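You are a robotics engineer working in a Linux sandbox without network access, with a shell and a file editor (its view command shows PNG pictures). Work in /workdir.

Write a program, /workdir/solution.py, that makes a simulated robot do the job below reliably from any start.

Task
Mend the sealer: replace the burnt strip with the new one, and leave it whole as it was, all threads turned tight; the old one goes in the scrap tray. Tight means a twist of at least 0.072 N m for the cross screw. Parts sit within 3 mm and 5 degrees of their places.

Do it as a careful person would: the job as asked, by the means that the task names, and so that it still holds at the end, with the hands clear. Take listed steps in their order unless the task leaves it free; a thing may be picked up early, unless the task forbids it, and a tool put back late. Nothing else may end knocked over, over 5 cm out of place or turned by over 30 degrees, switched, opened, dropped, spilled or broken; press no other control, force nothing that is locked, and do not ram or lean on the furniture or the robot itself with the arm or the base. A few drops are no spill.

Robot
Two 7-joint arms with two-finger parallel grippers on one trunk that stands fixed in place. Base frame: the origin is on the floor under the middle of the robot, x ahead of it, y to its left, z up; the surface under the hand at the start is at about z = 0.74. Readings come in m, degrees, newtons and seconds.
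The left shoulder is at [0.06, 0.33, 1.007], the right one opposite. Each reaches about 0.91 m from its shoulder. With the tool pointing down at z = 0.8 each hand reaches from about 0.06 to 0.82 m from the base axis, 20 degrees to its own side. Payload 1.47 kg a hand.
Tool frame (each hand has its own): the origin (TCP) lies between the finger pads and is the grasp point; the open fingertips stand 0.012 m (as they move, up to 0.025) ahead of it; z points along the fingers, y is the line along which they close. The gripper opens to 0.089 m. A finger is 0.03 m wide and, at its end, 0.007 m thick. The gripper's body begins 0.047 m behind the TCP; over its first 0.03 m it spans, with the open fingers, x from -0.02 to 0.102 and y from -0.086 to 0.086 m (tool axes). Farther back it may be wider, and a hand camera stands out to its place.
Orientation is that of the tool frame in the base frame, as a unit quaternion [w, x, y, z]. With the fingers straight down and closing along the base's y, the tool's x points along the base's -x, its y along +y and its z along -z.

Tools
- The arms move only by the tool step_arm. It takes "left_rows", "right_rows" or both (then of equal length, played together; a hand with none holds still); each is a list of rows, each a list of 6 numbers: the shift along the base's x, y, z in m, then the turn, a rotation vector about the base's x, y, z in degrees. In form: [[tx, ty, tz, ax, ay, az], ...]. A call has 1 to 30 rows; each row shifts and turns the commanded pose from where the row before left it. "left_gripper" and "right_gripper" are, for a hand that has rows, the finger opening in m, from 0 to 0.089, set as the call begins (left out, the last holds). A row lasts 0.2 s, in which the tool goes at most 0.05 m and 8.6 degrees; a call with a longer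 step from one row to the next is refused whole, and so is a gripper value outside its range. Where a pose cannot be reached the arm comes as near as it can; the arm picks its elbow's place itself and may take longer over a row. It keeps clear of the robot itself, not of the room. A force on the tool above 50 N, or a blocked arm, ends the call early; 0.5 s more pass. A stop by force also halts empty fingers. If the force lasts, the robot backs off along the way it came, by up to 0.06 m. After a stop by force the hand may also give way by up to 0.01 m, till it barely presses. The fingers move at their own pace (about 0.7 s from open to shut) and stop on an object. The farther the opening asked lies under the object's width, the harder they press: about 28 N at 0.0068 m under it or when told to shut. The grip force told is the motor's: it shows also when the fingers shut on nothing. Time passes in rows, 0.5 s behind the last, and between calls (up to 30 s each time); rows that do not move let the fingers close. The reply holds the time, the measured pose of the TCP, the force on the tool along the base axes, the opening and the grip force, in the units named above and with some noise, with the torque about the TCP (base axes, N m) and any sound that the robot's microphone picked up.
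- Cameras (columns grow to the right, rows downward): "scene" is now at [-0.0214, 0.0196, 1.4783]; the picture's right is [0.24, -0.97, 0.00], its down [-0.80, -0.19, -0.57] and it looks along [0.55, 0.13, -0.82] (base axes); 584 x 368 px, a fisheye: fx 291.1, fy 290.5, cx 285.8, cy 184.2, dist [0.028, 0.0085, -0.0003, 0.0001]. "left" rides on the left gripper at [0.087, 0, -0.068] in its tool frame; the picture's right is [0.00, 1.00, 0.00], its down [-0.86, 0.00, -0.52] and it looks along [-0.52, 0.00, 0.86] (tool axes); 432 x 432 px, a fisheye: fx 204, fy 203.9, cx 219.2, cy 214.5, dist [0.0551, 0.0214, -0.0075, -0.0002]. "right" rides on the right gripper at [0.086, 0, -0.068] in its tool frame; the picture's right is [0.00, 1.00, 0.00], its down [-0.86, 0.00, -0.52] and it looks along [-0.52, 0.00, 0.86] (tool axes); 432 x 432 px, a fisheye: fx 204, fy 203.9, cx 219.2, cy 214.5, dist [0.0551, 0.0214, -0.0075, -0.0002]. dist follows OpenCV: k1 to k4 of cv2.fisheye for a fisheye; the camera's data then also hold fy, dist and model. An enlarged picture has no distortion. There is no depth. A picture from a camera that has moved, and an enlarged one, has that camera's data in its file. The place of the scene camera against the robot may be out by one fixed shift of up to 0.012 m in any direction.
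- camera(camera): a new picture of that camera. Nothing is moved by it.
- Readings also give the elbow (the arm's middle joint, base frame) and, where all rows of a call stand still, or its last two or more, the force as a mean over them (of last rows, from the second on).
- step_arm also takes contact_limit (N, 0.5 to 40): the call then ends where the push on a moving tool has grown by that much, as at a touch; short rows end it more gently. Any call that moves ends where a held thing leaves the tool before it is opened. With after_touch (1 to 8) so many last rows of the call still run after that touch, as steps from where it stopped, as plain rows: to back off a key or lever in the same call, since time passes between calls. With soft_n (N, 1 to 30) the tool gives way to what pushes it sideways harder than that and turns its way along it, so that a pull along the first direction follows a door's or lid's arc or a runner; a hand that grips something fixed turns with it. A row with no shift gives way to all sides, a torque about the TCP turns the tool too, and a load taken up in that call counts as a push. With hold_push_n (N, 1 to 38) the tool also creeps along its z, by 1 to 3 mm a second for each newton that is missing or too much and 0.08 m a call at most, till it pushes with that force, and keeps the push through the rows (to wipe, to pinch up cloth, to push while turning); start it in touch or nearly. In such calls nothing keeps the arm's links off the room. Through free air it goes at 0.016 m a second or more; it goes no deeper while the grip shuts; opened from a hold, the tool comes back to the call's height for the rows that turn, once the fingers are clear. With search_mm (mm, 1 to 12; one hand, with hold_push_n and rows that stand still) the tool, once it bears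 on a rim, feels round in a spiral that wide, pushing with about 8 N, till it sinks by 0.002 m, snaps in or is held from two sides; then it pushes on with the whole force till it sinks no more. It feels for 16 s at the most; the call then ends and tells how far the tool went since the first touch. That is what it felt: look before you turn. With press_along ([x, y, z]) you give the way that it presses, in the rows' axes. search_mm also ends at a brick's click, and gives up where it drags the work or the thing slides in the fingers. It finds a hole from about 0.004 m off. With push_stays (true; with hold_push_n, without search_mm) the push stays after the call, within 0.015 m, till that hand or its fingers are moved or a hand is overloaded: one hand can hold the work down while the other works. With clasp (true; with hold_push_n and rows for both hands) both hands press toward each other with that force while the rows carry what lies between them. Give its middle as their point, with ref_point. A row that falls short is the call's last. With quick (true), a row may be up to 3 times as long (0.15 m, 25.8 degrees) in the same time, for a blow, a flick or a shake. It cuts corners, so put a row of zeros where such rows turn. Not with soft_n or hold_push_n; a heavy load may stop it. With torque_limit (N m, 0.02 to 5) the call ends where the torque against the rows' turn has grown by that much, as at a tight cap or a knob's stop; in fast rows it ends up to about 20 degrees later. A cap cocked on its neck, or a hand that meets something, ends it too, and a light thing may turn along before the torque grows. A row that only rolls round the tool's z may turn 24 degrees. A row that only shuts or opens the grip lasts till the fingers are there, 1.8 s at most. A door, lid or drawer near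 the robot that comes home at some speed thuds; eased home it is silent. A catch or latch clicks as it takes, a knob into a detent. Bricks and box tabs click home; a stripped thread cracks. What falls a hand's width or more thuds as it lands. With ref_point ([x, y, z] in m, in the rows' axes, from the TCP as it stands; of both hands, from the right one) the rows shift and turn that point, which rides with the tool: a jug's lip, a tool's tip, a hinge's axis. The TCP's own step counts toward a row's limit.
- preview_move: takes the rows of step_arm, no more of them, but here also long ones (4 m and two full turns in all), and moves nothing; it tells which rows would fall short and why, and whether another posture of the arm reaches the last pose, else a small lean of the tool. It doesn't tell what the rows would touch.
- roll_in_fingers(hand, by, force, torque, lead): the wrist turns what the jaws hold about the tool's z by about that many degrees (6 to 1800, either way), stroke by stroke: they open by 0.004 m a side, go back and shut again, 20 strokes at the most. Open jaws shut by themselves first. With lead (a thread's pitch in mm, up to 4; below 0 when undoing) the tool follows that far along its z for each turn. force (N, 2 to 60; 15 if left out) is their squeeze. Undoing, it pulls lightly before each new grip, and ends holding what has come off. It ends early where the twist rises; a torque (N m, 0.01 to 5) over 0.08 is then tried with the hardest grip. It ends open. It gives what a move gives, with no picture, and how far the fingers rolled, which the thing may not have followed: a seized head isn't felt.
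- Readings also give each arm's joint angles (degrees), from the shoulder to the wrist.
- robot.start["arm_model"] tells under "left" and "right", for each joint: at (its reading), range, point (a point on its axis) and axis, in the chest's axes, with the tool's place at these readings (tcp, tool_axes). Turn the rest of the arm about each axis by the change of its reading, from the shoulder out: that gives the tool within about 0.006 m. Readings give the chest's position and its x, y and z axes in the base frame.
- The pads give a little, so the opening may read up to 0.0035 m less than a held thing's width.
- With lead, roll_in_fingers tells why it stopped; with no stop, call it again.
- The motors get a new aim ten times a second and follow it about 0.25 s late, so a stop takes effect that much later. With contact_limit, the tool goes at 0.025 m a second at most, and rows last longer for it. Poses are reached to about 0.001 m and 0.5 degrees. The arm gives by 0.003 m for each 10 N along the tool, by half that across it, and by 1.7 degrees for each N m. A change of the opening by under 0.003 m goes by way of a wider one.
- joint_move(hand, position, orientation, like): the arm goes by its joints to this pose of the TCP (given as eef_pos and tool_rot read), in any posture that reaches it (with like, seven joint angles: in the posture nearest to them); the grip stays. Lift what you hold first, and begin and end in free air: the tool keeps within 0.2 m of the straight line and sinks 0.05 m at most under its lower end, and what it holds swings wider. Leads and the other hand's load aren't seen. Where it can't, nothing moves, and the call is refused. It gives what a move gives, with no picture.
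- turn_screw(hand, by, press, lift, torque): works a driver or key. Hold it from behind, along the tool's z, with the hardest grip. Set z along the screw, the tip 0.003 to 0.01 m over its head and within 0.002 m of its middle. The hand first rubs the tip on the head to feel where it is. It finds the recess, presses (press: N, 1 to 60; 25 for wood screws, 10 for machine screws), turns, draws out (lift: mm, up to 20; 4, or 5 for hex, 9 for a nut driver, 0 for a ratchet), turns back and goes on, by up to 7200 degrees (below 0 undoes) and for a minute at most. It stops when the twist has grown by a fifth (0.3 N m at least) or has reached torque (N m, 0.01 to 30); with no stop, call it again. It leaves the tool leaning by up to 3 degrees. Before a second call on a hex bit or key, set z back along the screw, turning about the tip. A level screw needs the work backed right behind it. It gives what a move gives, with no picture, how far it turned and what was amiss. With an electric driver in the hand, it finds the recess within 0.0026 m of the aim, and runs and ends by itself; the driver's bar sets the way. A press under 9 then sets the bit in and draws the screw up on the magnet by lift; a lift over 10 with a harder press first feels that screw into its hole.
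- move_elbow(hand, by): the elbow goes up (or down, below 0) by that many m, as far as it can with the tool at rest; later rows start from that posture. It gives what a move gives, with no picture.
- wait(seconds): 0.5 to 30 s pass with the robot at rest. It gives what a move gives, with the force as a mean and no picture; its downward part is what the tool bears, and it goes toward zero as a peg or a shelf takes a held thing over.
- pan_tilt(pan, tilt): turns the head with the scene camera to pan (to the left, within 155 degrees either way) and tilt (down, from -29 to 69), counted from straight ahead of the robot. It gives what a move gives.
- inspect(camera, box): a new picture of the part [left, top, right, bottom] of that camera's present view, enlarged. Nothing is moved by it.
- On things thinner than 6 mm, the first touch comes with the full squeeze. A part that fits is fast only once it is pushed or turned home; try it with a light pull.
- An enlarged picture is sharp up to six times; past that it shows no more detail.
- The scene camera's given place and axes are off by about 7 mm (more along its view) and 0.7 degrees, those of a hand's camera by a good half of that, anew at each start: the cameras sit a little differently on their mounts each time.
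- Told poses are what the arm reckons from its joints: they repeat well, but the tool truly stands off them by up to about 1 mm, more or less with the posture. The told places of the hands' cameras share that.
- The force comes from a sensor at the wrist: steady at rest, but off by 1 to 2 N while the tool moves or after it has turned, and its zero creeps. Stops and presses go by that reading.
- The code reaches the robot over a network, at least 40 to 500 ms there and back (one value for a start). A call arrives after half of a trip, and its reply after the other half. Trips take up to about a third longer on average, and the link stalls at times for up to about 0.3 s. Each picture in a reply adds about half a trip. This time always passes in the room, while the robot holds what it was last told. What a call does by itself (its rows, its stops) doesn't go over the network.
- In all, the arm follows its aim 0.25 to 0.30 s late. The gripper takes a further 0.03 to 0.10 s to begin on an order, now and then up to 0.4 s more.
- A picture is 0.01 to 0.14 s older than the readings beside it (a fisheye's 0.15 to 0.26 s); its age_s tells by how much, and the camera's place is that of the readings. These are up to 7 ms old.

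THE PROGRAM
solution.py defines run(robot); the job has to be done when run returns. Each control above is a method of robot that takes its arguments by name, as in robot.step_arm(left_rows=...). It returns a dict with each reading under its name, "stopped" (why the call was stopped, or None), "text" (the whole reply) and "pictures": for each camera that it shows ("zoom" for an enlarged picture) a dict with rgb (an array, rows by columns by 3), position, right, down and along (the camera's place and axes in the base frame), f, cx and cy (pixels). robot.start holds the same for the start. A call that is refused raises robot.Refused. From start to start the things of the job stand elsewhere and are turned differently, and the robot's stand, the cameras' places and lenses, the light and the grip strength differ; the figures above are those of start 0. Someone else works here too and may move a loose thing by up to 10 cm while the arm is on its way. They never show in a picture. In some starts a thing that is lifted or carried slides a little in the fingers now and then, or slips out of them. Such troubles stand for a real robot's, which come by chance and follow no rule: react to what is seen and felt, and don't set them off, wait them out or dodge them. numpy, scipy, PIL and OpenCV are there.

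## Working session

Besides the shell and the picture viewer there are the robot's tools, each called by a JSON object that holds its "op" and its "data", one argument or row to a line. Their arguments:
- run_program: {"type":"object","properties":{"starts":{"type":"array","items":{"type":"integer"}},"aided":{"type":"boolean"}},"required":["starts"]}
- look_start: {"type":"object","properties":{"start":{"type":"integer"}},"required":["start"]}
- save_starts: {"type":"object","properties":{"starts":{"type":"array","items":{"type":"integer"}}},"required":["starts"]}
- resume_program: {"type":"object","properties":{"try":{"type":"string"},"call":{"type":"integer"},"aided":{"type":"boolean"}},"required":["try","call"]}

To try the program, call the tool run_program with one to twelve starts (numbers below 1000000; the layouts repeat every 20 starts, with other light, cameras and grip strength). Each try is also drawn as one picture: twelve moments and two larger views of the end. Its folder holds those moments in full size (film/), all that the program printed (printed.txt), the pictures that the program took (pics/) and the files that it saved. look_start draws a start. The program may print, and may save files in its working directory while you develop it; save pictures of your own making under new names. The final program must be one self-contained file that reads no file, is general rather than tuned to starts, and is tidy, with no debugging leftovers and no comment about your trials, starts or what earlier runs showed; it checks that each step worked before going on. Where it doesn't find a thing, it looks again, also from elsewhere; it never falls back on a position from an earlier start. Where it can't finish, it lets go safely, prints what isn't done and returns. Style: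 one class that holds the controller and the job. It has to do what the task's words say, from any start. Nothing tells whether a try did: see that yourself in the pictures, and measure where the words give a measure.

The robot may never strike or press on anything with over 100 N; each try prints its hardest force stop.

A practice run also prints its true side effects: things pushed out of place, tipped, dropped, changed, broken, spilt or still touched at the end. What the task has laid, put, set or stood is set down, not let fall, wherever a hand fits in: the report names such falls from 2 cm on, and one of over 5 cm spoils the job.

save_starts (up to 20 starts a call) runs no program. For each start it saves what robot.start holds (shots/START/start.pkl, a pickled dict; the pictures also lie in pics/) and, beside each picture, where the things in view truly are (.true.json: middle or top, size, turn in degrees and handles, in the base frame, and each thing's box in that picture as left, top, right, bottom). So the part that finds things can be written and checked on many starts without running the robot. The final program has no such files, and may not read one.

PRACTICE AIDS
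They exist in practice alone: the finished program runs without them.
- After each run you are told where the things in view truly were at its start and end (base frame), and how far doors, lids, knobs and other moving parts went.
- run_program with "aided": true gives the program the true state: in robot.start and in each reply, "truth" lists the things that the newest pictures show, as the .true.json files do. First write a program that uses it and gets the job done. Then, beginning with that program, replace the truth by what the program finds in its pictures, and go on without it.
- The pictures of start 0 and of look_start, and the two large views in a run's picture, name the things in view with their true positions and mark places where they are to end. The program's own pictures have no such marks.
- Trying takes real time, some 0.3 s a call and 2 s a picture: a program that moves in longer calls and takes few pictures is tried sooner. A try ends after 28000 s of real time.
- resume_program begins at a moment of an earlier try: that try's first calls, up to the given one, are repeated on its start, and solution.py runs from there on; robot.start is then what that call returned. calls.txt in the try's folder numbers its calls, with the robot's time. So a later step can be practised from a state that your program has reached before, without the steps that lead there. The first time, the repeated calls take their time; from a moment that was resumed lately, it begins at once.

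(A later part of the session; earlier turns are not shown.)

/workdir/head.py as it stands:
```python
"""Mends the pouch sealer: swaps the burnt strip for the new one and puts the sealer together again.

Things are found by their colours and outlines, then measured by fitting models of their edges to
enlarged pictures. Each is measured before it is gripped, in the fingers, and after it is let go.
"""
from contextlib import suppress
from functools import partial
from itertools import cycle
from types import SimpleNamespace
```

```bash
cd /workdir && cat vis.py
```

```text
import cv2
import numpy as np
from scipy.spatial.transform import Rotation

MM = 0.001


# ---------------------------------------------------------------- poses (4 x 4 matrices)

def shift(x=0.0, y=0.0, z=0.0):
    pose = np.eye(4)
    pose[:3, 3] = x, y, z
    return pose


def turn(x=0.0, y=0.0, z=0.0):
    """A turn by a rotation vector in degrees."""
    pose = np.eye(4)
    pose[:3, :3] = Rotation.from_rotvec([x, y, z], degrees=True).as_matrix()
    return pose


def inv(pose):
    back = np.eye(4)
    back[:3, :3] = pose[:3, :3].T
    back[:3, 3] = -pose[:3, :3].T @ pose[:3, 3]
    return back


def nudge(pose, by):
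    """The pose shifted (mm) and turned (degrees) in its own axes."""
    return pose @ shift(*np.multiply(by[:3], MM)) @ turn(*by[3:])


def raised(pose, by):
    return shift(z=by) @ pose


def apply(pose, points):
    return np.asarray(points, float) @ pose[:3, :3].T + pose[:3, 3]


def rotvec(pose):
    return Rotation.from_matrix(pose[:3, :3]).as_rotvec(degrees=True)


def apart(pose, other):
    """Where the other pose lies in the first one's axes, in mm and degrees."""
    step = inv(pose) @ other
    return np.r_[step[:3, 3] / MM, rotvec(step)]


def unit(v):
    return v / np.maximum(np.linalg.norm(v, axis=-1, keepdims=True), 1e-12)


def dot(a, b):
    return (a * b).sum(-1, keepdims=True)


def heading(pose):
    """How far the pose is turned about the vertical, in degrees, going by its y axis."""
    return np.degrees(np.arctan2(-pose[0, 1], pose[1, 1]))


# ---------------------------------------------------------------- shapes (sizes in mm)
# A shape is a list of solids, which hide what lies behind them, and a table of points on its edges.
# A row of the table holds: the point, the edge's direction, the normals of the two faces that meet
# there, the edge's rounding, +-1 for the two flanks of a turned part, such a flank's slope, and how
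# far (mm) the true edge may lie off.

EYE = np.eye(3)
SLACK = 0.12


def edge(start, end, first, second, rounding=0.0, flank=0, slope=0.0):
    start, end = np.array(start, float), np.array(end, float)
    length = np.linalg.norm(end - start)
    count = int(np.clip(length / 1.5, 3, 12 + length / 8))
    steps = (np.arange(count) + 1.0) / (count + 1)
    rows = np.tile(np.r_[start * MM, unit(end - start), first, second, rounding * MM, flank, slope, SLACK], (count, 1))
    rows[:, :3] += np.outer(steps, end - start) * MM
    rows[:, 12] += steps * length * slope * MM
    return rows


def rim(middle, axis, radius, first, second):
    """A round edge; its faces' normals are given as (along the axis, outward)."""
    angles = np.linspace(0, 2 * np.pi, int(np.clip(6 * radius, 20, 40)), endpoint=False)
    out = np.outer(np.cos(angles), EYE[(axis + 1) % 3]) + np.outer(np.sin(angles), EYE[(axis + 2) % 3])
    faces = [along * EYE[axis] + outward * out for along, outward in (first, second)]
    return np.hstack([np.add(middle, out * radius) * MM, np.cross(EYE[axis], out), *faces,
                      np.tile((0, 0, 0, SLACK), (len(out), 1))])


def block(x, y, z, rounding=0.0, without=""):
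    """A box; 'without' names faces or edges that do not show, such as "z-" or "x+y-"."""
    span, edges = np.array([x, y, z], float), []
    for a in range(3):
        b, c = sorted({0, 1, 2} - {a})
        for i, j in ((0, 0), (0, 1), (1, 0), (1, 1)):
            names = "xyz"[b] + "-+"[i], "xyz"[c] + "-+"[j]
            if not {names[0], names[1], names[0] + names[1]} & set(without.split()):
                first, second = (2 * i - 1) * EYE[b], (2 * j - 1) * EYE[c]
                corner = span[b, i] * EYE[b] + span[c, j] * EYE[c] - rounding * (first + second)
                edges.append(edge(corner + (span[a, 0] + rounding) * EYE[a],
                                  corner + (span[a, 1] - rounding) * EYE[a], first, second, rounding))
    return [((span + 0.3 * rounding * np.array([1, -1])) * MM, None)], edges


def lathe(axis, middle, profile, rims=(), flanks=None):
    """A turned part: (place along the axis, radius) pairs, and which corners and stretches show."""
    profile = np.array(profile, float)
    places = np.add(middle, np.outer(profile[:, 0], EYE[axis]))
    steps = np.diff(profile, axis=0)
    normals = np.vstack([(-1, 0), unit(steps[:, ::-1] * (-1, 1)), (1, 0)])
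    solids, edges = [], [rim(places[i], axis, profile[i, 1], normals[i], normals[i + 1]) for i in rims]
    for i in np.flatnonzero(steps[:, 0] > 0):
        across = profile[i:i + 2, 1].min() * (1 - EYE[axis])
        solids.append((np.array([places[i] - across, places[i + 1] + across]).T * MM, axis))
        if flanks is None or i in flanks:
            edges += [edge(*places[i:i + 2], np.zeros(3), np.zeros(3), profile[i, 1], side, steps[i, 1] / steps[i, 0])
                      for side in (-1, 1)]
    return solids, edges


def hole(middle, axis, radius, side):
    return [], [rim(middle, axis, radius, (side, 0), (side, 0))]


def line(start, end, face=(0, 0, 1)):
    return [], [edge(start, end, face, face)]


def bulk(x, y, z):
    """A box that only hides things."""
    return [(np.array([x, y, z], float) * MM, None)], []


def roughly(slack, piece):
    for rows in piece[1]:
        rows[:, -1] = slack
    return piece


def shape(*pieces):
    edges = [rows for piece in pieces for rows in piece[1]]
    return {"solids": [solid for piece in pieces for solid in piece[0]],
            "edges": np.vstack(edges) if edges else np.zeros((0, 16))}


def hidden(points, eye, solids, margin):
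    """Which of the points are hidden from the eye by solids that have grown by the margin."""
    rays = eye - points
    rays[np.abs(rays) < 1e-9] = 1e-9
    result = np.zeros(len(points), bool)
    for span, axis in solids:
        low, high = (span[:, 0] - margin - points) / rays, (span[:, 1] + margin - points) / rays
        enter, leave = np.minimum(low, high).max(1), np.maximum(low, high).min(1)
        if axis is not None:
            flat = 1 - EYE[axis]
            p, d = (points - span.mean(1)) * flat, rays * flat
            radius = (span[axis - 1, 1] - span[axis - 1, 0]) / 2 + margin
            a, b = (d * d).sum(1), (p * d).sum(1)
            root = np.sqrt(np.maximum(b * b - a * ((p * p).sum(1) - radius ** 2), 0))
            enter, leave = np.maximum(enter, (-b - root) / a), np.minimum(leave, (-b + root) / a)
        result |= np.maximum(enter, 0) < np.minimum(leave, 1)
    return result


def filling(form, share=1.0):
    """Points that fill a shape's solids, or that share of their size."""
    ticks = [[(low + high + share * (high - low) * np.linspace(-1, 1, min(int((high - low) / 0.008) + 2, 10))) / 2
              for low, high in span] for span, _ in form["solids"]]
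    return np.vstack([np.stack(np.meshgrid(*axes), -1).reshape(-1, 3) for axes in ticks])


def touches(points, form, margin):
    spans = np.array([span for span, _ in form["solids"]])
    low, high = spans[..., 0] - margin, spans[..., 1] + margin
    points = points[((points > low.min(0)) & (points < high.max(0))).all(1), None]
    return bool(((points > low) & (points < high)).all(2).any())


def contour(rows, eye):
    """Where rows of an edge table lie and run as seen from the eye, and whether they face it."""
    base, along, first, second, rounding, flank, slope, _ = np.split(rows, [3, 6, 9, 12, 13, 14, 15], axis=1)
    sight = unit(eye - base)
    faces = (dot(sight, first) > 0.03).astype(int) + (dot(sight, second) > 0.03)
    across, bisector = unit(np.cross(along, sight)), unit(first + second)
    toward = np.cross(across, along)
    lean = np.clip(slope * dot(sight, along) / np.maximum(dot(sight, toward), 1e-6), -1, 1)
    side = np.where(flank != 0, flank, np.sign(dot(across, bisector)))
    out = np.where(faces == 2, bisector, side * across * np.sqrt(1 - lean ** 2) + toward * lean)
    shows = ((flank != 0) & (np.abs(lean) < 0.9)) | (faces == 1) | ((faces == 2) & (rounding < 1.1 * MM))
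    return base + rounding * out, unit(along + slope * out), shows[:, 0]


def outline(form, eye):
    """The edge points of a shape that show from the eye (in its axes): places, directions and slack."""
    points, directions, shows = contour(form["edges"], eye)
    shows &= ~hidden(points, eye, form["solids"], -0.3 * MM)
    return points[shows], directions[shows], form["edges"][shows, -1]


# ---------------------------------------------------------------- pictures

SURE, FOUND, PASSABLE = 0.72, 0.6, 0.5


def project(view, points):
    """Pixels of points that are given in the camera's axes."""
    lens, depth = view["lens"], points[..., 2:]
    if lens.get("model") != "fisheye":
        return points[..., :2] / np.maximum(depth, 1e-3) * lens["f"] + (lens["cx"], lens["cy"])
    off = np.linalg.norm(points[..., :2], axis=-1, keepdims=True)
    angle = np.arctan2(off, depth)
    bent = angle * np.polyval([*lens["dist"][::-1], 1], angle ** 2)
    return points[..., :2] * bent / np.maximum(off, 1e-9) * (lens["f"], lens["fy"]) + (lens["cx"], lens["cy"])


def sample(image, pixels):
    grid = pixels.reshape(-1, pixels.shape[-2], 2).astype(np.float32)
    values = cv2.remap(image, grid, None, cv2.INTER_LINEAR, borderMode=cv2.BORDER_REPLICATE)
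    return values.reshape(*pixels.shape[:-1], -1)


def inside(view, pixels, margin=3):
    rows, columns = view["image"].shape[:2]
    result = (pixels > margin).all(-1) & (pixels < (columns - 1 - margin, rows - 1 - margin)).all(-1)
    if view["lens"].get("model") == "fisheye":
        middle = view["lens"]["cx"], view["lens"]["cy"]
        result &= np.linalg.norm(pixels - middle, axis=-1) < 1.1 * view["lens"]["f"]
    return result


def make_view(picture):
    told = np.eye(4)
    told[:3, :3] = Rotation.from_matrix(np.array([picture[k] for k in ("right", "down", "along")]).T).as_matrix()
    told[:3, 3] = picture["position"]
    image = cv2.GaussianBlur(np.asarray(picture["rgb"], np.float32), (0, 0), 0.8)
    return {"told": told, "image": image, "lens": {k: v for k, v in picture.items() if k != "rgb"}}


def expected_edges(view, form, seen, covers):
    """Where a shape's edges should show: points, pixels, normals, pixels per mm and slack.

    'seen' is the shape's pose in the camera's axes; 'covers' lists (shape, such a pose, margin).
    """
    points, along, slack = outline(form, inv(seen)[:3, 3])
    near = apply(seen, points)
    pixels = project(view, near)
    keep = inside(view, pixels) & (near[:, 2] > 0.01)
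    for other, pose, margin in covers:
        back = inv(pose)
        keep &= ~hidden(apply(back, near), back[:3, 3], other["solids"], margin)
    points, near, pixels = points[keep], near[keep], pixels[keep]
    along = along[keep] @ seen[:3, :3].T
    normals = unit(project(view, near + 1e-4 * along) - pixels)[:, ::-1] * (1, -1)
    moved = project(view, near + 1e-4 * unit(np.cross(along, near))) - pixels
    return points, pixels, normals, np.abs((moved * normals).sum(1)) * 10, slack[keep]


def find_edges(view, pixels, normals, reach):
    """For each pixel: how far along its normal the likeliest edge within reach lies, and how clear it is."""
    steps = np.arange(-np.ceil(reach.max()) - 2, np.ceil(reach.max()) + 2.1, 0.5)
    tangents = normals[:, ::-1] * (1, -1)
    profile = sum(sample(view["image"], (pixels + k * tangents)[:, None] + steps[:, None] * normals[:, None])
                  for k in (-1.5, 0, 1.5)) / 3
    slope = np.linalg.norm(profile[:, 4:] - profile[:, :-4], axis=2) / 2
    slope *= 150 / (profile[:, 2:-2].mean(2) + 50)
    left, middle, right, steps = slope[:, :-2], slope[:, 1:-1], slope[:, 2:], steps[3:-3]
    peak = (middle >= left) & (middle > right) & (np.abs(steps) <= reach[:, None])
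    merit = peak * np.sqrt(middle) * np.exp(-(steps / reach[:, None]) ** 2)
    best = np.arange(len(pixels)), merit.argmax(1)
    bend = np.minimum(left[best] - 2 * middle[best] + right[best], -1e-6)
    offsets = steps[best[1]] + np.clip(0.25 * (left[best] - right[best]) / bend, -0.25, 0.25)
    strength = middle[best] * peak[best]
    return offsets, strength ** 2 / (strength ** 2 + 4.0 ** 2)


def adjust(terms, doubt, reaches=(2.5, 1.5, 1.0, 0.6, 0.4), start=0):
    """Finds the numbers for which shapes best match the edges in pictures.

    A term is (view, shape, place, covers); place(numbers) is the shape's pose in the camera's axes.
    'doubt' tells how far each number may lie from zero. Returns the numbers and a mark from 0 to 1:
    the share of edge points found where they should be, for the doubtful number that is borne out worst.
    """
    doubt = np.array(doubt, float)
    free, numbers = np.flatnonzero(doubt > 0), np.zeros(len(doubt)) + start
    for reach in reaches:
        slopes, gaps, clear, widths = [], [], [], []
        for view, form, place, covers in terms:
            points, pixels, normals, scale, slack = expected_edges(view, form, place(numbers), covers)
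            if len(points) < 3:
                continue
            width = np.maximum(np.maximum(reach, 3 * slack) * scale, 1.5 + reach)
            offsets, clearness = find_edges(view, pixels, normals, width)
            moved = [project(view, apply(place(numbers + 0.01 * np.eye(len(doubt))[k]), points)) for k in free]
            noise = np.hypot(0.4, slack * scale)
            slopes.append(((np.array(moved) - pixels) * normals).sum(2).T / 0.01 / noise[:, None])
            gaps.append(offsets / noise)
            widths.append(width / noise)
            clear.append(clearness)
        if sum(map(len, gaps)) < 15:
            return numbers, 0.0
        slopes, gaps, clear, widths = map(np.concatenate, (slopes, gaps, clear, widths))
        step = np.zeros(len(free))
        for _ in range(6):
            weights = 0.2 * clear / (1 + ((gaps - slopes @ step) / (0.4 * widths)) ** 2) ** 2
            normal = slopes.T @ (slopes * weights[:, None]) + np.diag(doubt[free] ** -2.0)
            step = np.linalg.solve(normal, slopes.T @ (weights * gaps) - numbers[free] / doubt[free] ** 2)
        numbers[free] += step
    found = (clear > 0.3) & (np.abs(gaps - slopes @ step) < 2.0)
    bearing = (slopes * doubt[free])[:, (free < 6) & (doubt[free] >= 1)] ** 2
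    return numbers, float(((found @ bearing + 2 * found.mean()) / (bearing.sum(0) + 2)).min())


def grain(image):
    """Per pixel, the doubled direction of the edge there, as a vector of length 0 to 1."""
    level = 150 / (image.mean(2, keepdims=True) + 50) / 8
    gx, gy = (cv2.Sobel(image, cv2.CV_32F, dx, 1 - dx) * level for dx in (1, 0))
    total = (gx * gx + gy * gy).sum(2) + 6.0 ** 2
    return np.dstack([(gx * gx - gy * gy).sum(2) / total, 2 * (gx * gy).sum(2) / total])


def scan(terms, span):
    """Tries a grid of nudges up to the span and gives the best few that differ.

    A term is (view, shape, its pose in the camera's axes, covers).
    """
    corners = terms[0][1]["edges"][:, None, :3] / MM
    levers = np.r_[1, 1, 1, np.radians(np.linalg.norm(np.cross(corners, EYE), axis=2).max(0)) / 2]
    step = 0.6
    while np.prod(2 * np.round(span * levers / step) + 1) > 12000:
        step *= 1.1
    ticks = [np.arange(-count, count + 1) * step / lever for count, lever in zip(np.round(span * levers / step), levers)]
    shifts, turns = (np.stack(np.meshgrid(*axes), -1).reshape(-1, 3) for axes in (ticks[:3], ticks[3:]))
    scores = np.zeros((len(turns), len(shifts)))
    for view, form, seen, covers in terms:
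        points, _, normals, scale, _ = expected_edges(view, form, seen, covers)
        if len(points) < 3:
            continue
        field = cv2.GaussianBlur(grain(view["image"]), (0, 0), 0.3 + 0.4 * step * np.median(scale))
        every = slice(None, None, 1 + len(points) // 150)
        points, (nx, ny) = points[every], normals[every].T
        for score, spin in zip(scores, turns):
            pixels = project(view, apply(seen, apply(turn(*spin), points) + shifts[:, None] * MM))
            found = sample(field, pixels)
            score += ((found[..., 0] * (nx * nx - ny * ny) + found[..., 1] * 2 * nx * ny) * inside(view, pixels)).sum(1)
    nudges = np.hstack([np.tile(shifts, (len(turns), 1)), np.repeat(turns, len(shifts), 0)])
    scores, best = scores.ravel(), []
    for _ in range(3):
        best.append(nudges[scores.argmax()])
        scores[np.linalg.norm((nudges - best[-1]) * levers, axis=1) < 2.5 * step] = -np.inf
    return best


def best_nudge(terms, doubt, span=None):
    """The step (a pose, in the shape's axes) after which a shape matches best, and its mark; terms as for scan."""
    def refine(step):
        numbers, mark = adjust([(view, form, partial(nudge, seen @ step), covers)
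                                for view, form, seen, covers in terms], doubt)
        return nudge(step, numbers), mark

    best, middle = refine(np.eye(4)), np.eye(4)
    for share in (1, 0.5) if span is not None and terms else ():
        if best[1] >= SURE:
            break
        nudges = scan([(view, form, seen @ middle, covers) for view, form, seen, covers in terms], np.multiply(span, share))
        best = max(best, *(refine(nudge(middle, by)) for by in nudges), key=lambda result: result[1])
        middle = best[0]
    return best


def tint(image, white):
    """Redness, yellowness and brightness, measured against the board's colour."""
    r, g, b = np.moveaxis(image / white + 0.03, -1, 0)
    return np.stack([(r - g) / (r + g), (g - b) / (g + b), 0.25 * np.log((r + g + b) / 3)], -1)


def stencil(paint, angle, cell):
    """For patches of paint turned by an angle: a filter for each colour, and one for their edges."""
    border = 2.5 * cell
    half = int(max(np.hypot(x + border, max(-low, high) + border) for _, x, low, high in paint) / cell) + 1
    rows, columns = np.mgrid[-half:half + 1, -half:half + 1] * cell
    cos, sin = np.cos(np.radians(angle)), np.sin(np.radians(angle))
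    across, along = cos * columns + sin * rows, cos * rows - sin * columns
    outside, edges = {}, 0
    for colour, x, low, high in paint:
        sides, ends = np.abs(across) - x, np.maximum(low - along, along - high)
        outside[colour] = np.minimum(outside.get(colour, np.inf), np.maximum(sides, ends))
        edges = edges + np.where(sides > ends, 1, -2) * np.maximum(1 - np.abs(np.maximum(sides, ends)) / cell, 0)
    filters = {}
    for colour in set(outside) & set(COLOURS):
        within, around = outside[colour] <= 0, (outside[colour] > 0.7 * cell) & (outside[colour] < border)
        filters[colour] = (within / within.sum() - 0.7 * around / around.sum()).astype(np.float32)
    edges = edges / np.abs(edges).sum()
    return filters, [(edges * weight).astype(np.float32) for weight in (cos * cos - sin * sin, 2 * cos * sin)]


def sightings(view, paint, level, area, cell, covers):
    """The likeliest places (score, x, y, angle) of a painted thing within an area of the level's xy plane."""
    ticks = [np.arange(low + 3, high - 3, cell) * MM for low, high in area]
    grid = np.stack(np.meshgrid(*ticks, [0.0]), -1)[:, :, 0]
    near = apply(inv(view["pose"]) @ level, grid)
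    pixels = project(view, near)
    free = inside(view, pixels) & (near[..., 2] > 0.02)
    if free.sum() < 100:
        return []
    crop = tuple(slice(index.min(), index.max() + 1) for index in np.nonzero(free))
    grid, near, free = grid[crop], near[crop], free[crop]
    image = sample(view["image"], pixels[crop])
    light = image[free].sum(1)
    white = image[free][light >= np.percentile(light, 75)].mean(0)
    for other, pose, margin in covers:
        back = inv(pose)
        free[free] = ~hidden(apply(back, near[free]), back[:3, 3], other["solids"], margin)
    tints, edges = tint(image, white), grain(image) * free[..., None]
    likeness = {colour: (free * np.exp(-(((tints - COLOURS[colour]) / 0.2) ** 2).sum(-1))).astype(np.float32)
                for colour, *_ in paint if colour in COLOURS}
    length = max(max(-low, high) for _, _, low, high in paint)
    best, angles = np.full(free.shape, -1.0), np.zeros(free.shape)
    for angle in np.linspace(-180, 180, int(np.clip(3 * length / cell, 12, 150)), endpoint=False):
        filters, edge_filters = stencil(paint, angle, cell)
        score = sum(cv2.filter2D(edges[..., k], -1, edge_filters[k], borderType=cv2.BORDER_CONSTANT) for k in (0, 1))
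        for colour, weights in filters.items():
            score += 2 / len(filters) * cv2.filter2D(likeness[colour], -1, weights, borderType=cv2.BORDER_CONSTANT)
        angles[score > best], best = angle, np.maximum(best, score)
    found = []
    for _ in range(4):
        peak = np.unravel_index(best.argmax(), best.shape)
        found.append((best[peak], *grid[peak][:2], angles[peak]))
        best[np.linalg.norm(grid - grid[peak], axis=-1) < max(0.012, 0.4 * length * MM)] = -1
    return found
```

```bash
cd /workdir && cat parts.py devjob.py build.sh
```

```text
# ---------------------------------------------------------------- the things (sizes in mm)
# A thing's y axis runs along it and its z axis points up. The sealer's own axes lie in the middle of
# its deck, y toward the hinge; the arm, the cover and the strips share them when they are in place.

COLOURS = {"blue": (-0.33, -0.27, -0.15), "black": (0.0, 0.0, -0.3), "red": (0.58, 0.0, -0.2),
           "orange": (0.19, 0.22, -0.09), "brown": (0.08, 0.05, -0.19), "wood": (0.12, 0.2, -0.13)}
BOTH = (-1, 1)
SCREW_HOLES = (-118, 118)
BOARD, DECK, DECK_HEIGHT = ((-200, 330), (-470, 410)), ((-60, 60), (-190, 190)), 62


def kind(pieces, lies=(), spots=(), paint=(), top=0, grip=None, play=16):
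    """One kind of thing.

    lies: its poses on a level surface, the usual one first; spots: (x, y, z, size) of what is worth a close
    look; paint: (colour, half width, from y, to y) as it looks from above, at the height 'top';
    grip: (width, how far the fingers stand toward the camera, z of their tips, the camera's side
    along y, or 0 where both ends are alike); play: how much wider the fingers open for it.
    """
    length = np.ptp([patch[2:] for patch in paint] or [0])
    return SimpleNamespace(form=shape(*pieces), lies=lies, spots=spots, paint=paint, top=top, grip=grip, play=play,
                           length=length)


def either_way(pose):
    return [pose, turn(z=180) @ pose]


def strip(colour):
    return kind([block((-8, 8), (-100, 100), (0, 8), 0.3), *(hole((0, 92 * s, 8), 2, 2.7, 1) for s in BOTH),
                 block((-1.5, 1.5), (-86.3, 86.3), (7, 8), 0, "z- x+y+ x+y- x-y+ x-y-")],
                [np.eye(4), shift(z=8 * MM)], [(0, 88 * s, 8, 60) for s in BOTH],
                [(colour, 8, -100, 100), ("line", 1.5, -86, 86)], 8, (16, 0, 1.5, 0))


def screw(outward):
    """The fingers grip a screw off their middle, to keep clear of the cover's shoulder."""
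    profile = [(-12, 2), (-11.5, 2.5), (0, 2.5), (0, 4.5), (2.9, 4.5), (4, 3.6)]
    return kind([lathe(2, (0, 0, 0), profile, [1, 3, 4, 5], [1, 3])], [shift(z=4.5 * MM) @ turn(x=-80)],
                [(0, 0, -2, 38)], [("line", 4.5, 0, 4), ("line", 2.5, -12, 0)], 4, (9, outward, -1, 1), 5.5)


HOLDER = kind([lathe(2, (0, 0, 0), [(-16, 10), (0, 10)], [0, 1]), hole((0, 0, 0), 2, 4, 1)],
              [shift(z=16 * MM)], [(0, 0, 0, 45)], [("wood", 9.5, -9.5, 9.5)], 11)
BODY = [roughly(0.4, block((-42, 42), (-170, 170), (-59, -14), 5)),
        roughly(0.2, block((-34, 34), (-166, 166), (-14, 0), 0, "z-")),
        *(roughly(0.18, block((14 * s, 19 * s)[::s], (139, 165), (0, 44), 0.5, "z- x+y+ x-y+")) for s in BOTH),
        roughly(0.18, block((-19, 19), (163.4, 168.8), (0, 36.4), 0.5, "z- x+y- x-y-")),
        block((-14, 14), (141.2, 163.4), (0, 20.1), 0.5, "x- x+ y+"),
        *(hole((19 * s, 152, 32), 0, 3.6, s) for s in BOTH), *(hole((0, y, 0), 2, 2.6, 1) for y in SCREW_HOLES),
        *(lathe(2, (0, 92 * s, 0), [(0, 1.9), (5, 1.9), (7.1, 1)], [2], [0]) for s in BOTH),
        roughly(0.18, lathe(2, (0, -150, 0), [(0, 7), (20, 7)], [1]))]
ARM = [roughly(0.18, block((-13, 13), (141, 164.5), (20.5, 43), 0.4, "y-")),
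       roughly(0.2, block((-12.9, 12.9), (-169.4, 141), (19.5, 44), 2.6, "y+")),
       roughly(0.35, block((-17, 17), (-166.5, -77.7), (44, 58.5), 5.5)),
       *(hole((13 * s, 152, 32), 0, 3.3, s) for s in BOTH)]
KINDS = {
    "sealer": kind([*BODY, *ARM, bulk((-14, 14), (-129, 129), (0, 12)), bulk((-38, -20), (143, 161), (23, 41))],
                   either_way(shift(z=DECK_HEIGHT * MM)), [(0, 135, 20, 130), (0, -120, 20, 150)], [("blue", 50, -170, 170)], 50),
    "body": kind(BODY, [shift(z=DECK_HEIGHT * MM)], [(0, 140, 20, 100), (0, -135, 0, 110)]),
    "arm": kind(ARM, [shift(z=-15 * MM)], [(0, 145, 43, 70), (0, -90, 52, 70), (0, -160, 52, 70)],
                [("blue", 15, -78, 163), ("black", 17, -168, -78)], 28, (25.8, 20, 24, -1)),
    "pin": kind(
        [lathe(1, (0, 0, 0), [(-17.3, 6.9), (-15.3, 9), (0, 9), (0, 3), (42.5, 3), (45, 1.2)], [0, 2], [1, 3, 4])],
        [shift(z=9 * MM)], [(0, 12, 0, 75)], [("red", 9, -17, 0), ("line", 3, 0, 44)], 11, (18, 17.5, -6.5, -1)),
    "cover": kind(
        [block((-14, 14), (-104, 104), (0, 11.8), 0, "z- y+ y-"),
         *(block((-14, 14), (104 * s, 107.2 * s)[::s], (0, 12), 0, "z-") for s in BOTH),
         *(block((-14, 14), (107.2 * s, 128.8 * s)[::s], (0, 3), 0, "z-") for s in BOTH),
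         *(hole((0, y, 3), 2, 3.3, 1) for y in SCREW_HOLES)],
        [np.eye(4)], [(0, 112 * s, 5, 65) for s in BOTH], [("orange", 14, -104, 104)], 12, (28, 12, 2.5, 0)),
    "burnt strip": strip("brown"),
    "new strip": strip("white"),
    "right screw": screw(-5.5),
    "left screw": screw(5.5),
    "driver": kind(
        [roughly(0.6, lathe(1, (0, 0, 0), [(-53, 8), (-46, 15), (-36.4, 16.1), (-5, 16.1), (10, 15.3), (24.9, 12.3),
                                           (31, 12.3), (42, 12.9), (47, 12), (50.5, 7)], [2, 5], [2, 3, 4, 6, 7])),
         roughly(0.22, lathe(1, (0, 0, 0), [(50.5, 3), (136.7, 3), (149.4, 2.9), (153, 0.4)], [1]))],
        [shift(z=15.2 * MM) @ turn(x=-3.8)], [(0, 15, 0, 110), (0, 135, 0, 55)],
        [("black", 16, -36, 25), ("orange", 12, 25, 50), ("orange", 15, -52, -36), ("line", 3, 50, 150)], 17,
        (30.5, 28, -10, 1)),
    "right holder": HOLDER,
    "left holder": HOLDER,
    "tray": kind(
        [*(roughly(0.6, line((42.5 * s, -112, 0), (42.5 * s, 112, 0))) for s in BOTH),
         *(roughly(0.6, line((-30, 125 * s, 0), (30, 125 * s, 0))) for s in BOTH), bulk((-42, 42), (-124, 124), (-20, -16)),
         *(bulk((39 * s, 42 * s)[::s], (-124, 124), (-20, 0)) for s in BOTH),
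         *(bulk((-42, 42), (121 * s, 124 * s)[::s], (-20, 0)) for s in BOTH)],
        [shift(z=20 * MM)], [(0, 0, 0, 290)], [("red", 42, -125, 125)], 15),
    "fixtures": kind([*(bulk((-150, -110), (y - 5, y + 5), (-62, -54)) for y in (210, 330)),
                      *(bulk((165 + 0.466 * z, 330), (-40, 380), (z, z + 30)) for z in range(-62, 200, 30))]),
}

# Where the parts belong, in the sealer's axes.
PLACES = {"arm": np.eye(4), "cover": np.eye(4), "burnt strip": np.eye(4), "new strip": np.eye(4),
          "pin": shift(-20.5 * MM, 152 * MM, 32 * MM) @ turn(z=-90),
          "right screw": shift(0, SCREW_HOLES[0] * MM, 3 * MM), "left screw": shift(0, SCREW_HOLES[1] * MM, 3 * MM)}
THREAD, THREAD_TURN = 5 * MM, 2100


def fingertips(opening):
    """How far (mm) the fingertips stand ahead of the TCP; the fingers swing on links."""
    return np.sqrt(55 ** 2 - (opening / 2 - 9) ** 2) - 29.9


def gripper(opening, camera=False):
    half, tip = opening / 2, fingertips(opening)
    pieces = [bulk((-27, 27), (-50, 50), (-170, -47))]
    for s in BOTH:
        for x, inner, outer, z in ((14.6, 0, 7, (-45, 0)), (12, 3, 12, (-45, -14)), (16, 3, 25, (-70, -42))):
            pieces.append(bulk((-x, x), ((half + inner) * s, (half + outer) * s)[::s], np.add(z, tip)))
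        pieces.append(bulk((-16, 16), ((half / 2 + 8) * s, (half + 42) * s)[::s], (-75, tip - 58)))
    if camera:
        pieces += [bulk((27, 104), (-25, 25), (-110, -50)), bulk((-45, 45), (-45, 45), (-260, -100))]
    return shape(*pieces)


def finger_edges(opening):
    """The outline of the fingers' ends, as their own camera sees it."""
    half, tip = opening / 2, fingertips(opening)
    return shape(*(piece for s in BOTH for piece in (
        line((-9, (half - 0.1) * s, tip - 2.8), (9, (half - 0.1) * s, tip - 2.8), (0, -s, 0)),
        line((-13.4, (half - 0.1) * s, tip - 30), (-13.4, (half - 0.1) * s, tip - 8), (0, -s, 0)),
        line((15, (half + 6.85) * s, tip - 13), (15, (half + 6.85) * s, tip - 5), (1, 0, 0)),
        line((13.9, (half + 2.8) * s, tip - 1), (13.9, (half + 6.6) * s, tip - 1), (1, 0, 0)))))


# ================================================================ DEV HOOKS
import pickle, time, os, traceback
np.set_printoptions(precision=2, suppress=True, linewidth=200)
def overlay(view, form, seen, covers):
    im = np.ascontiguousarray(view['image'][:, :, ::-1]).astype(np.uint8)
    pts, px, n, sc, sl = expected_edges(view, form, seen, covers)
    if len(pts):
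        off, cl = find_edges(view, px, n, np.maximum(np.maximum(0.4, 3 * sl) * sc, 1.9))
        for u, o, c, s in zip(px, off, cl, sc * sl):
            cv2.circle(im, tuple(int(round(v * 4)) for v in u), 4, (0, 255, 0) if c > .3 and abs(o) < 2 * np.hypot(.4, s) else (255, 0, 255), -1, cv2.LINE_AA, 2)
    return cv2.resize(im, (400, 400)), len(pts)
LASTMARK = [0]; _adjust = adjust
def adjust(*a, **k):
    r = _adjust(*a, **k); LASTMARK[0] = r[1]; return r
class DevJob(Job):
    def __init__(s, robot):
        s.f = open('log.txt', 'w', buffering=1); s.n = 0; s.t0 = time.time(); s.first = 0; s.nfit = 0
        os.makedirs('fits', exist_ok=True)
        if RESUME:
            s.robot = robot; d = pickle.load(open(RESUME, 'rb')); s.__dict__.update(d); s.pans = cycle((0, 14, -14))
            for t in s.things.values(): t.kind = KINDS[t.name]
            for t in s.things.values(): t.doubt = STEADY if t.name == 'body' else AT_REST
            s.note(robot.start)
            if SYNC: s.call('wait', seconds=0.5); s.aim = dict(s.tool)
        else: super().__init__(robot)
    def log(s, *a): print(f"{s.n:4d} {s.reading.get('time_s', 0):6.0f}", *a, file=s.f)
    def call(s, control, **k):
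        s.n += 1
        r = super().call(control, **k)
        if control not in ('camera', 'inspect'):
            h = k.get('hand') or ('left' if 'left_rows' in k else 'right'); T = s.tool[h]
            extra = ' | '.join(l for l in r['text'].split('\n') if l and not l.startswith(('time_s', 'left_', 'right_', 'left joints', 'right joints', 'chest', 'head pan')))
            extra = extra.replace("the commanded pose now lies on the row's line, as far along as the tool got", '').replace('the force on the tool changed by as much as was asked', 'TOUCH')
            s.log('  ', control[:5], h[0], len(k.get(h + '_rows', ())), np.round(T[:3, 3] * 1000, 1), np.round(rotvec(T @ DOWN), 1), 'F', r[h + '_ft_force'], 'w', round(s.opening(h), 1), [round(q) for q in r[h + '_joint angles']] if control != 'step_arm' or len(k[h + '_rows']) > 14 else '', extra[:400])
            if control == 'turn_screw': s.log('  turn', {a: b for a, b in r.items() if not a.startswith(('left', 'right', 'chest', 'head', 'text', 'pictures', 'truth'))})
        return r
    def match(s, thing, views, doubt, span):
        pose, mark = super().match(thing, views, doubt, span); s.nfit += 1
        b = s.things['body'].pose
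        s.log(f'fit{s.nfit}', thing.name, 'H' if thing.hand else '', f'{mark:.2f}', 'moved', apart(thing.pose, pose), 'at', apart(b, pose) if b is not None and thing.name != 'body' else apart(np.eye(4), pose))
        if (mark < SAVE_BELOW) and views:
            ims = [overlay(v, thing.kind.form, inv(v['pose']) @ pose, s.covers(v, thing)) for v in views]
            ims = [i for i, n in ims if n > 2][-5:] or [ims[0][0]]
            cv2.imwrite(f'fits/{s.nfit}.jpg', np.hstack(ims))
        pickle.dump(dict(name=thing.name, pose=thing.pose, result=pose, mark=mark, doubt=doubt, span=span, hand=thing.hand, tool=dict(s.tool), views=[{k: x for k, x in v.items() if k != 'image'} for v in views], things={n: t.pose for n, t in s.things.items() if t.pose is not None and t is not thing}), open(f'fits/{s.nfit}.pkl', 'wb'))
        return pose, mark
    def truth(s, name):
        t = s.reading.get('truth') or []
        t = t.get('things', []) if isinstance(t, dict) else t
        key = {'cover': 'strip cover', 'arm': 'sealer arm', 'driver': 'screwdriver', 'body': 'sealer body', 'tray': 'scrap tray'}.get(name, name.split()[-1] if 'screw' in name else name)
        b = s.things['body'].pose
        for x in t:
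            if key in x['name'] and (key != 'screw' or 'driver' not in x['name']) and 'centre' in x:
                s.log('  truth', x['name'], np.round((np.array(x['centre']) - b[:3, 3]) * 1000), 'yaw', x.get('yaw'), 'tilt', x.get('tilt'), 'z', np.round((np.array(x.get('foot_top_z', [0, 0])) - b[2, 3]) * 1000))
    def spot(s, thing, hand, point):
        r = super().spot(thing, hand, point)
        s.log('SPOT', thing.name, hand, r and apart(s.things['body'].pose, thing.pose), 'askew' * (thing.doubt is ASKEW)); s.truth(thing.name)
        return r
    def release(s, hand, thing, pose):
        try: super().release(hand, thing, pose)
        finally: s.log('RELEASED', thing.name, None if thing.pose is None else apart(pose, thing.pose)); s.truth(thing.name)
    def calibrate(s, hand):
        try: super().calibrate(hand)
        finally: s.log('CAL', hand, f'{LASTMARK[0]:.2f}', s.correction.get(hand), apart(np.eye(4), s.things['body'].pose))
    def steps(s):
        L = super().steps(); s.titles = [t for t, _ in L]
        return L[s.first:LAST]
    def attempt(s, title, step):
        if title in getattr(s, 'titles', ()):
            k = s.titles.index(title); s.log('STEP', k, title, f'real {time.time() - s.t0:.0f}')
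            d = {a: b for a, b in s.__dict__.items() if a not in ('robot', 'f', 't0', 'pans')}; d['first'] = k
            d['things'] = {n: SimpleNamespace(**{**t.__dict__, 'kind': None}) for n, t in s.things.items()}
            if not os.path.exists(f'state{k}.pkl'): pickle.dump(d, open(f'state{k}.pkl', 'wb'))
        def logged():
            try: step()
            except (RuntimeError, s.robot.Refused) as e: s.log('TROUBLE', e); raise
        return super().attempt(title, logged)
    def sight_screw(s, screw):
        if SYNC and getattr(s, 'turned', False) and s.things['driver'].hand == 'left':
            s.turned = False
            goal = s.over_screw(screw, 0.045)
            with suppress(s.robot.Refused): s.act('left', 'joint_move', hand='left', position=goal[:3, 3].tolist(), orientation=np.roll(Rotation.from_matrix(goal[:3, :3]).as_quat(), 1).tolist(), like=s.post)
        h = super().sight_screw(screw); s.post = list(s.reading['left_joint angles']); s.log('HEIGHT', screw.name, round(h * 1000, 1), 'threaded', s.threaded[screw.name]); s.truth(screw.name)
        return h
    def act(s, side, control, **k):
        if control == 'turn_screw': s.turned = True
        return super().act(side, control, **k)
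    def undo(s, screw):
        super().undo(screw)
        for _ in range(SPARE): s.drive(screw, -300, 0.16); s.sight_screw(screw); screw.pose = s.things['body'].pose @ PLACES[screw.name] @ shift(z=THREAD)
    def let_go(s):
        if LETGO: super().let_go()
def run(robot):
    j = DevJob(robot)
    try: j.run()
    except Exception: j.log(traceback.format_exc()); raise
    if LAST and LAST < len(j.titles): j.attempt(j.titles[LAST], lambda: None)
    j.log('END', f'real {time.time() - j.t0:.0f}')
#!/bin/bash
# ./build.sh            -> final program ; ./build.sh "RESUME=None; LAST=4" -> with dev hooks
cd /workdir
if [ -z "$1" ]; then cat head.py vis.py parts.py job.py > solution.py
else (cat head.py vis.py parts.py job.py; echo; echo "RESUME=None; SYNC=False; SPARE=0; LAST=None; SAVE_BELOW=0.72; KEEP_BELOW=0.55; LETGO=False; CALDUMP=False; TRIES=2; $1"; cat devjob.py) > solution.py; fi
python3 -c "import solution"
```

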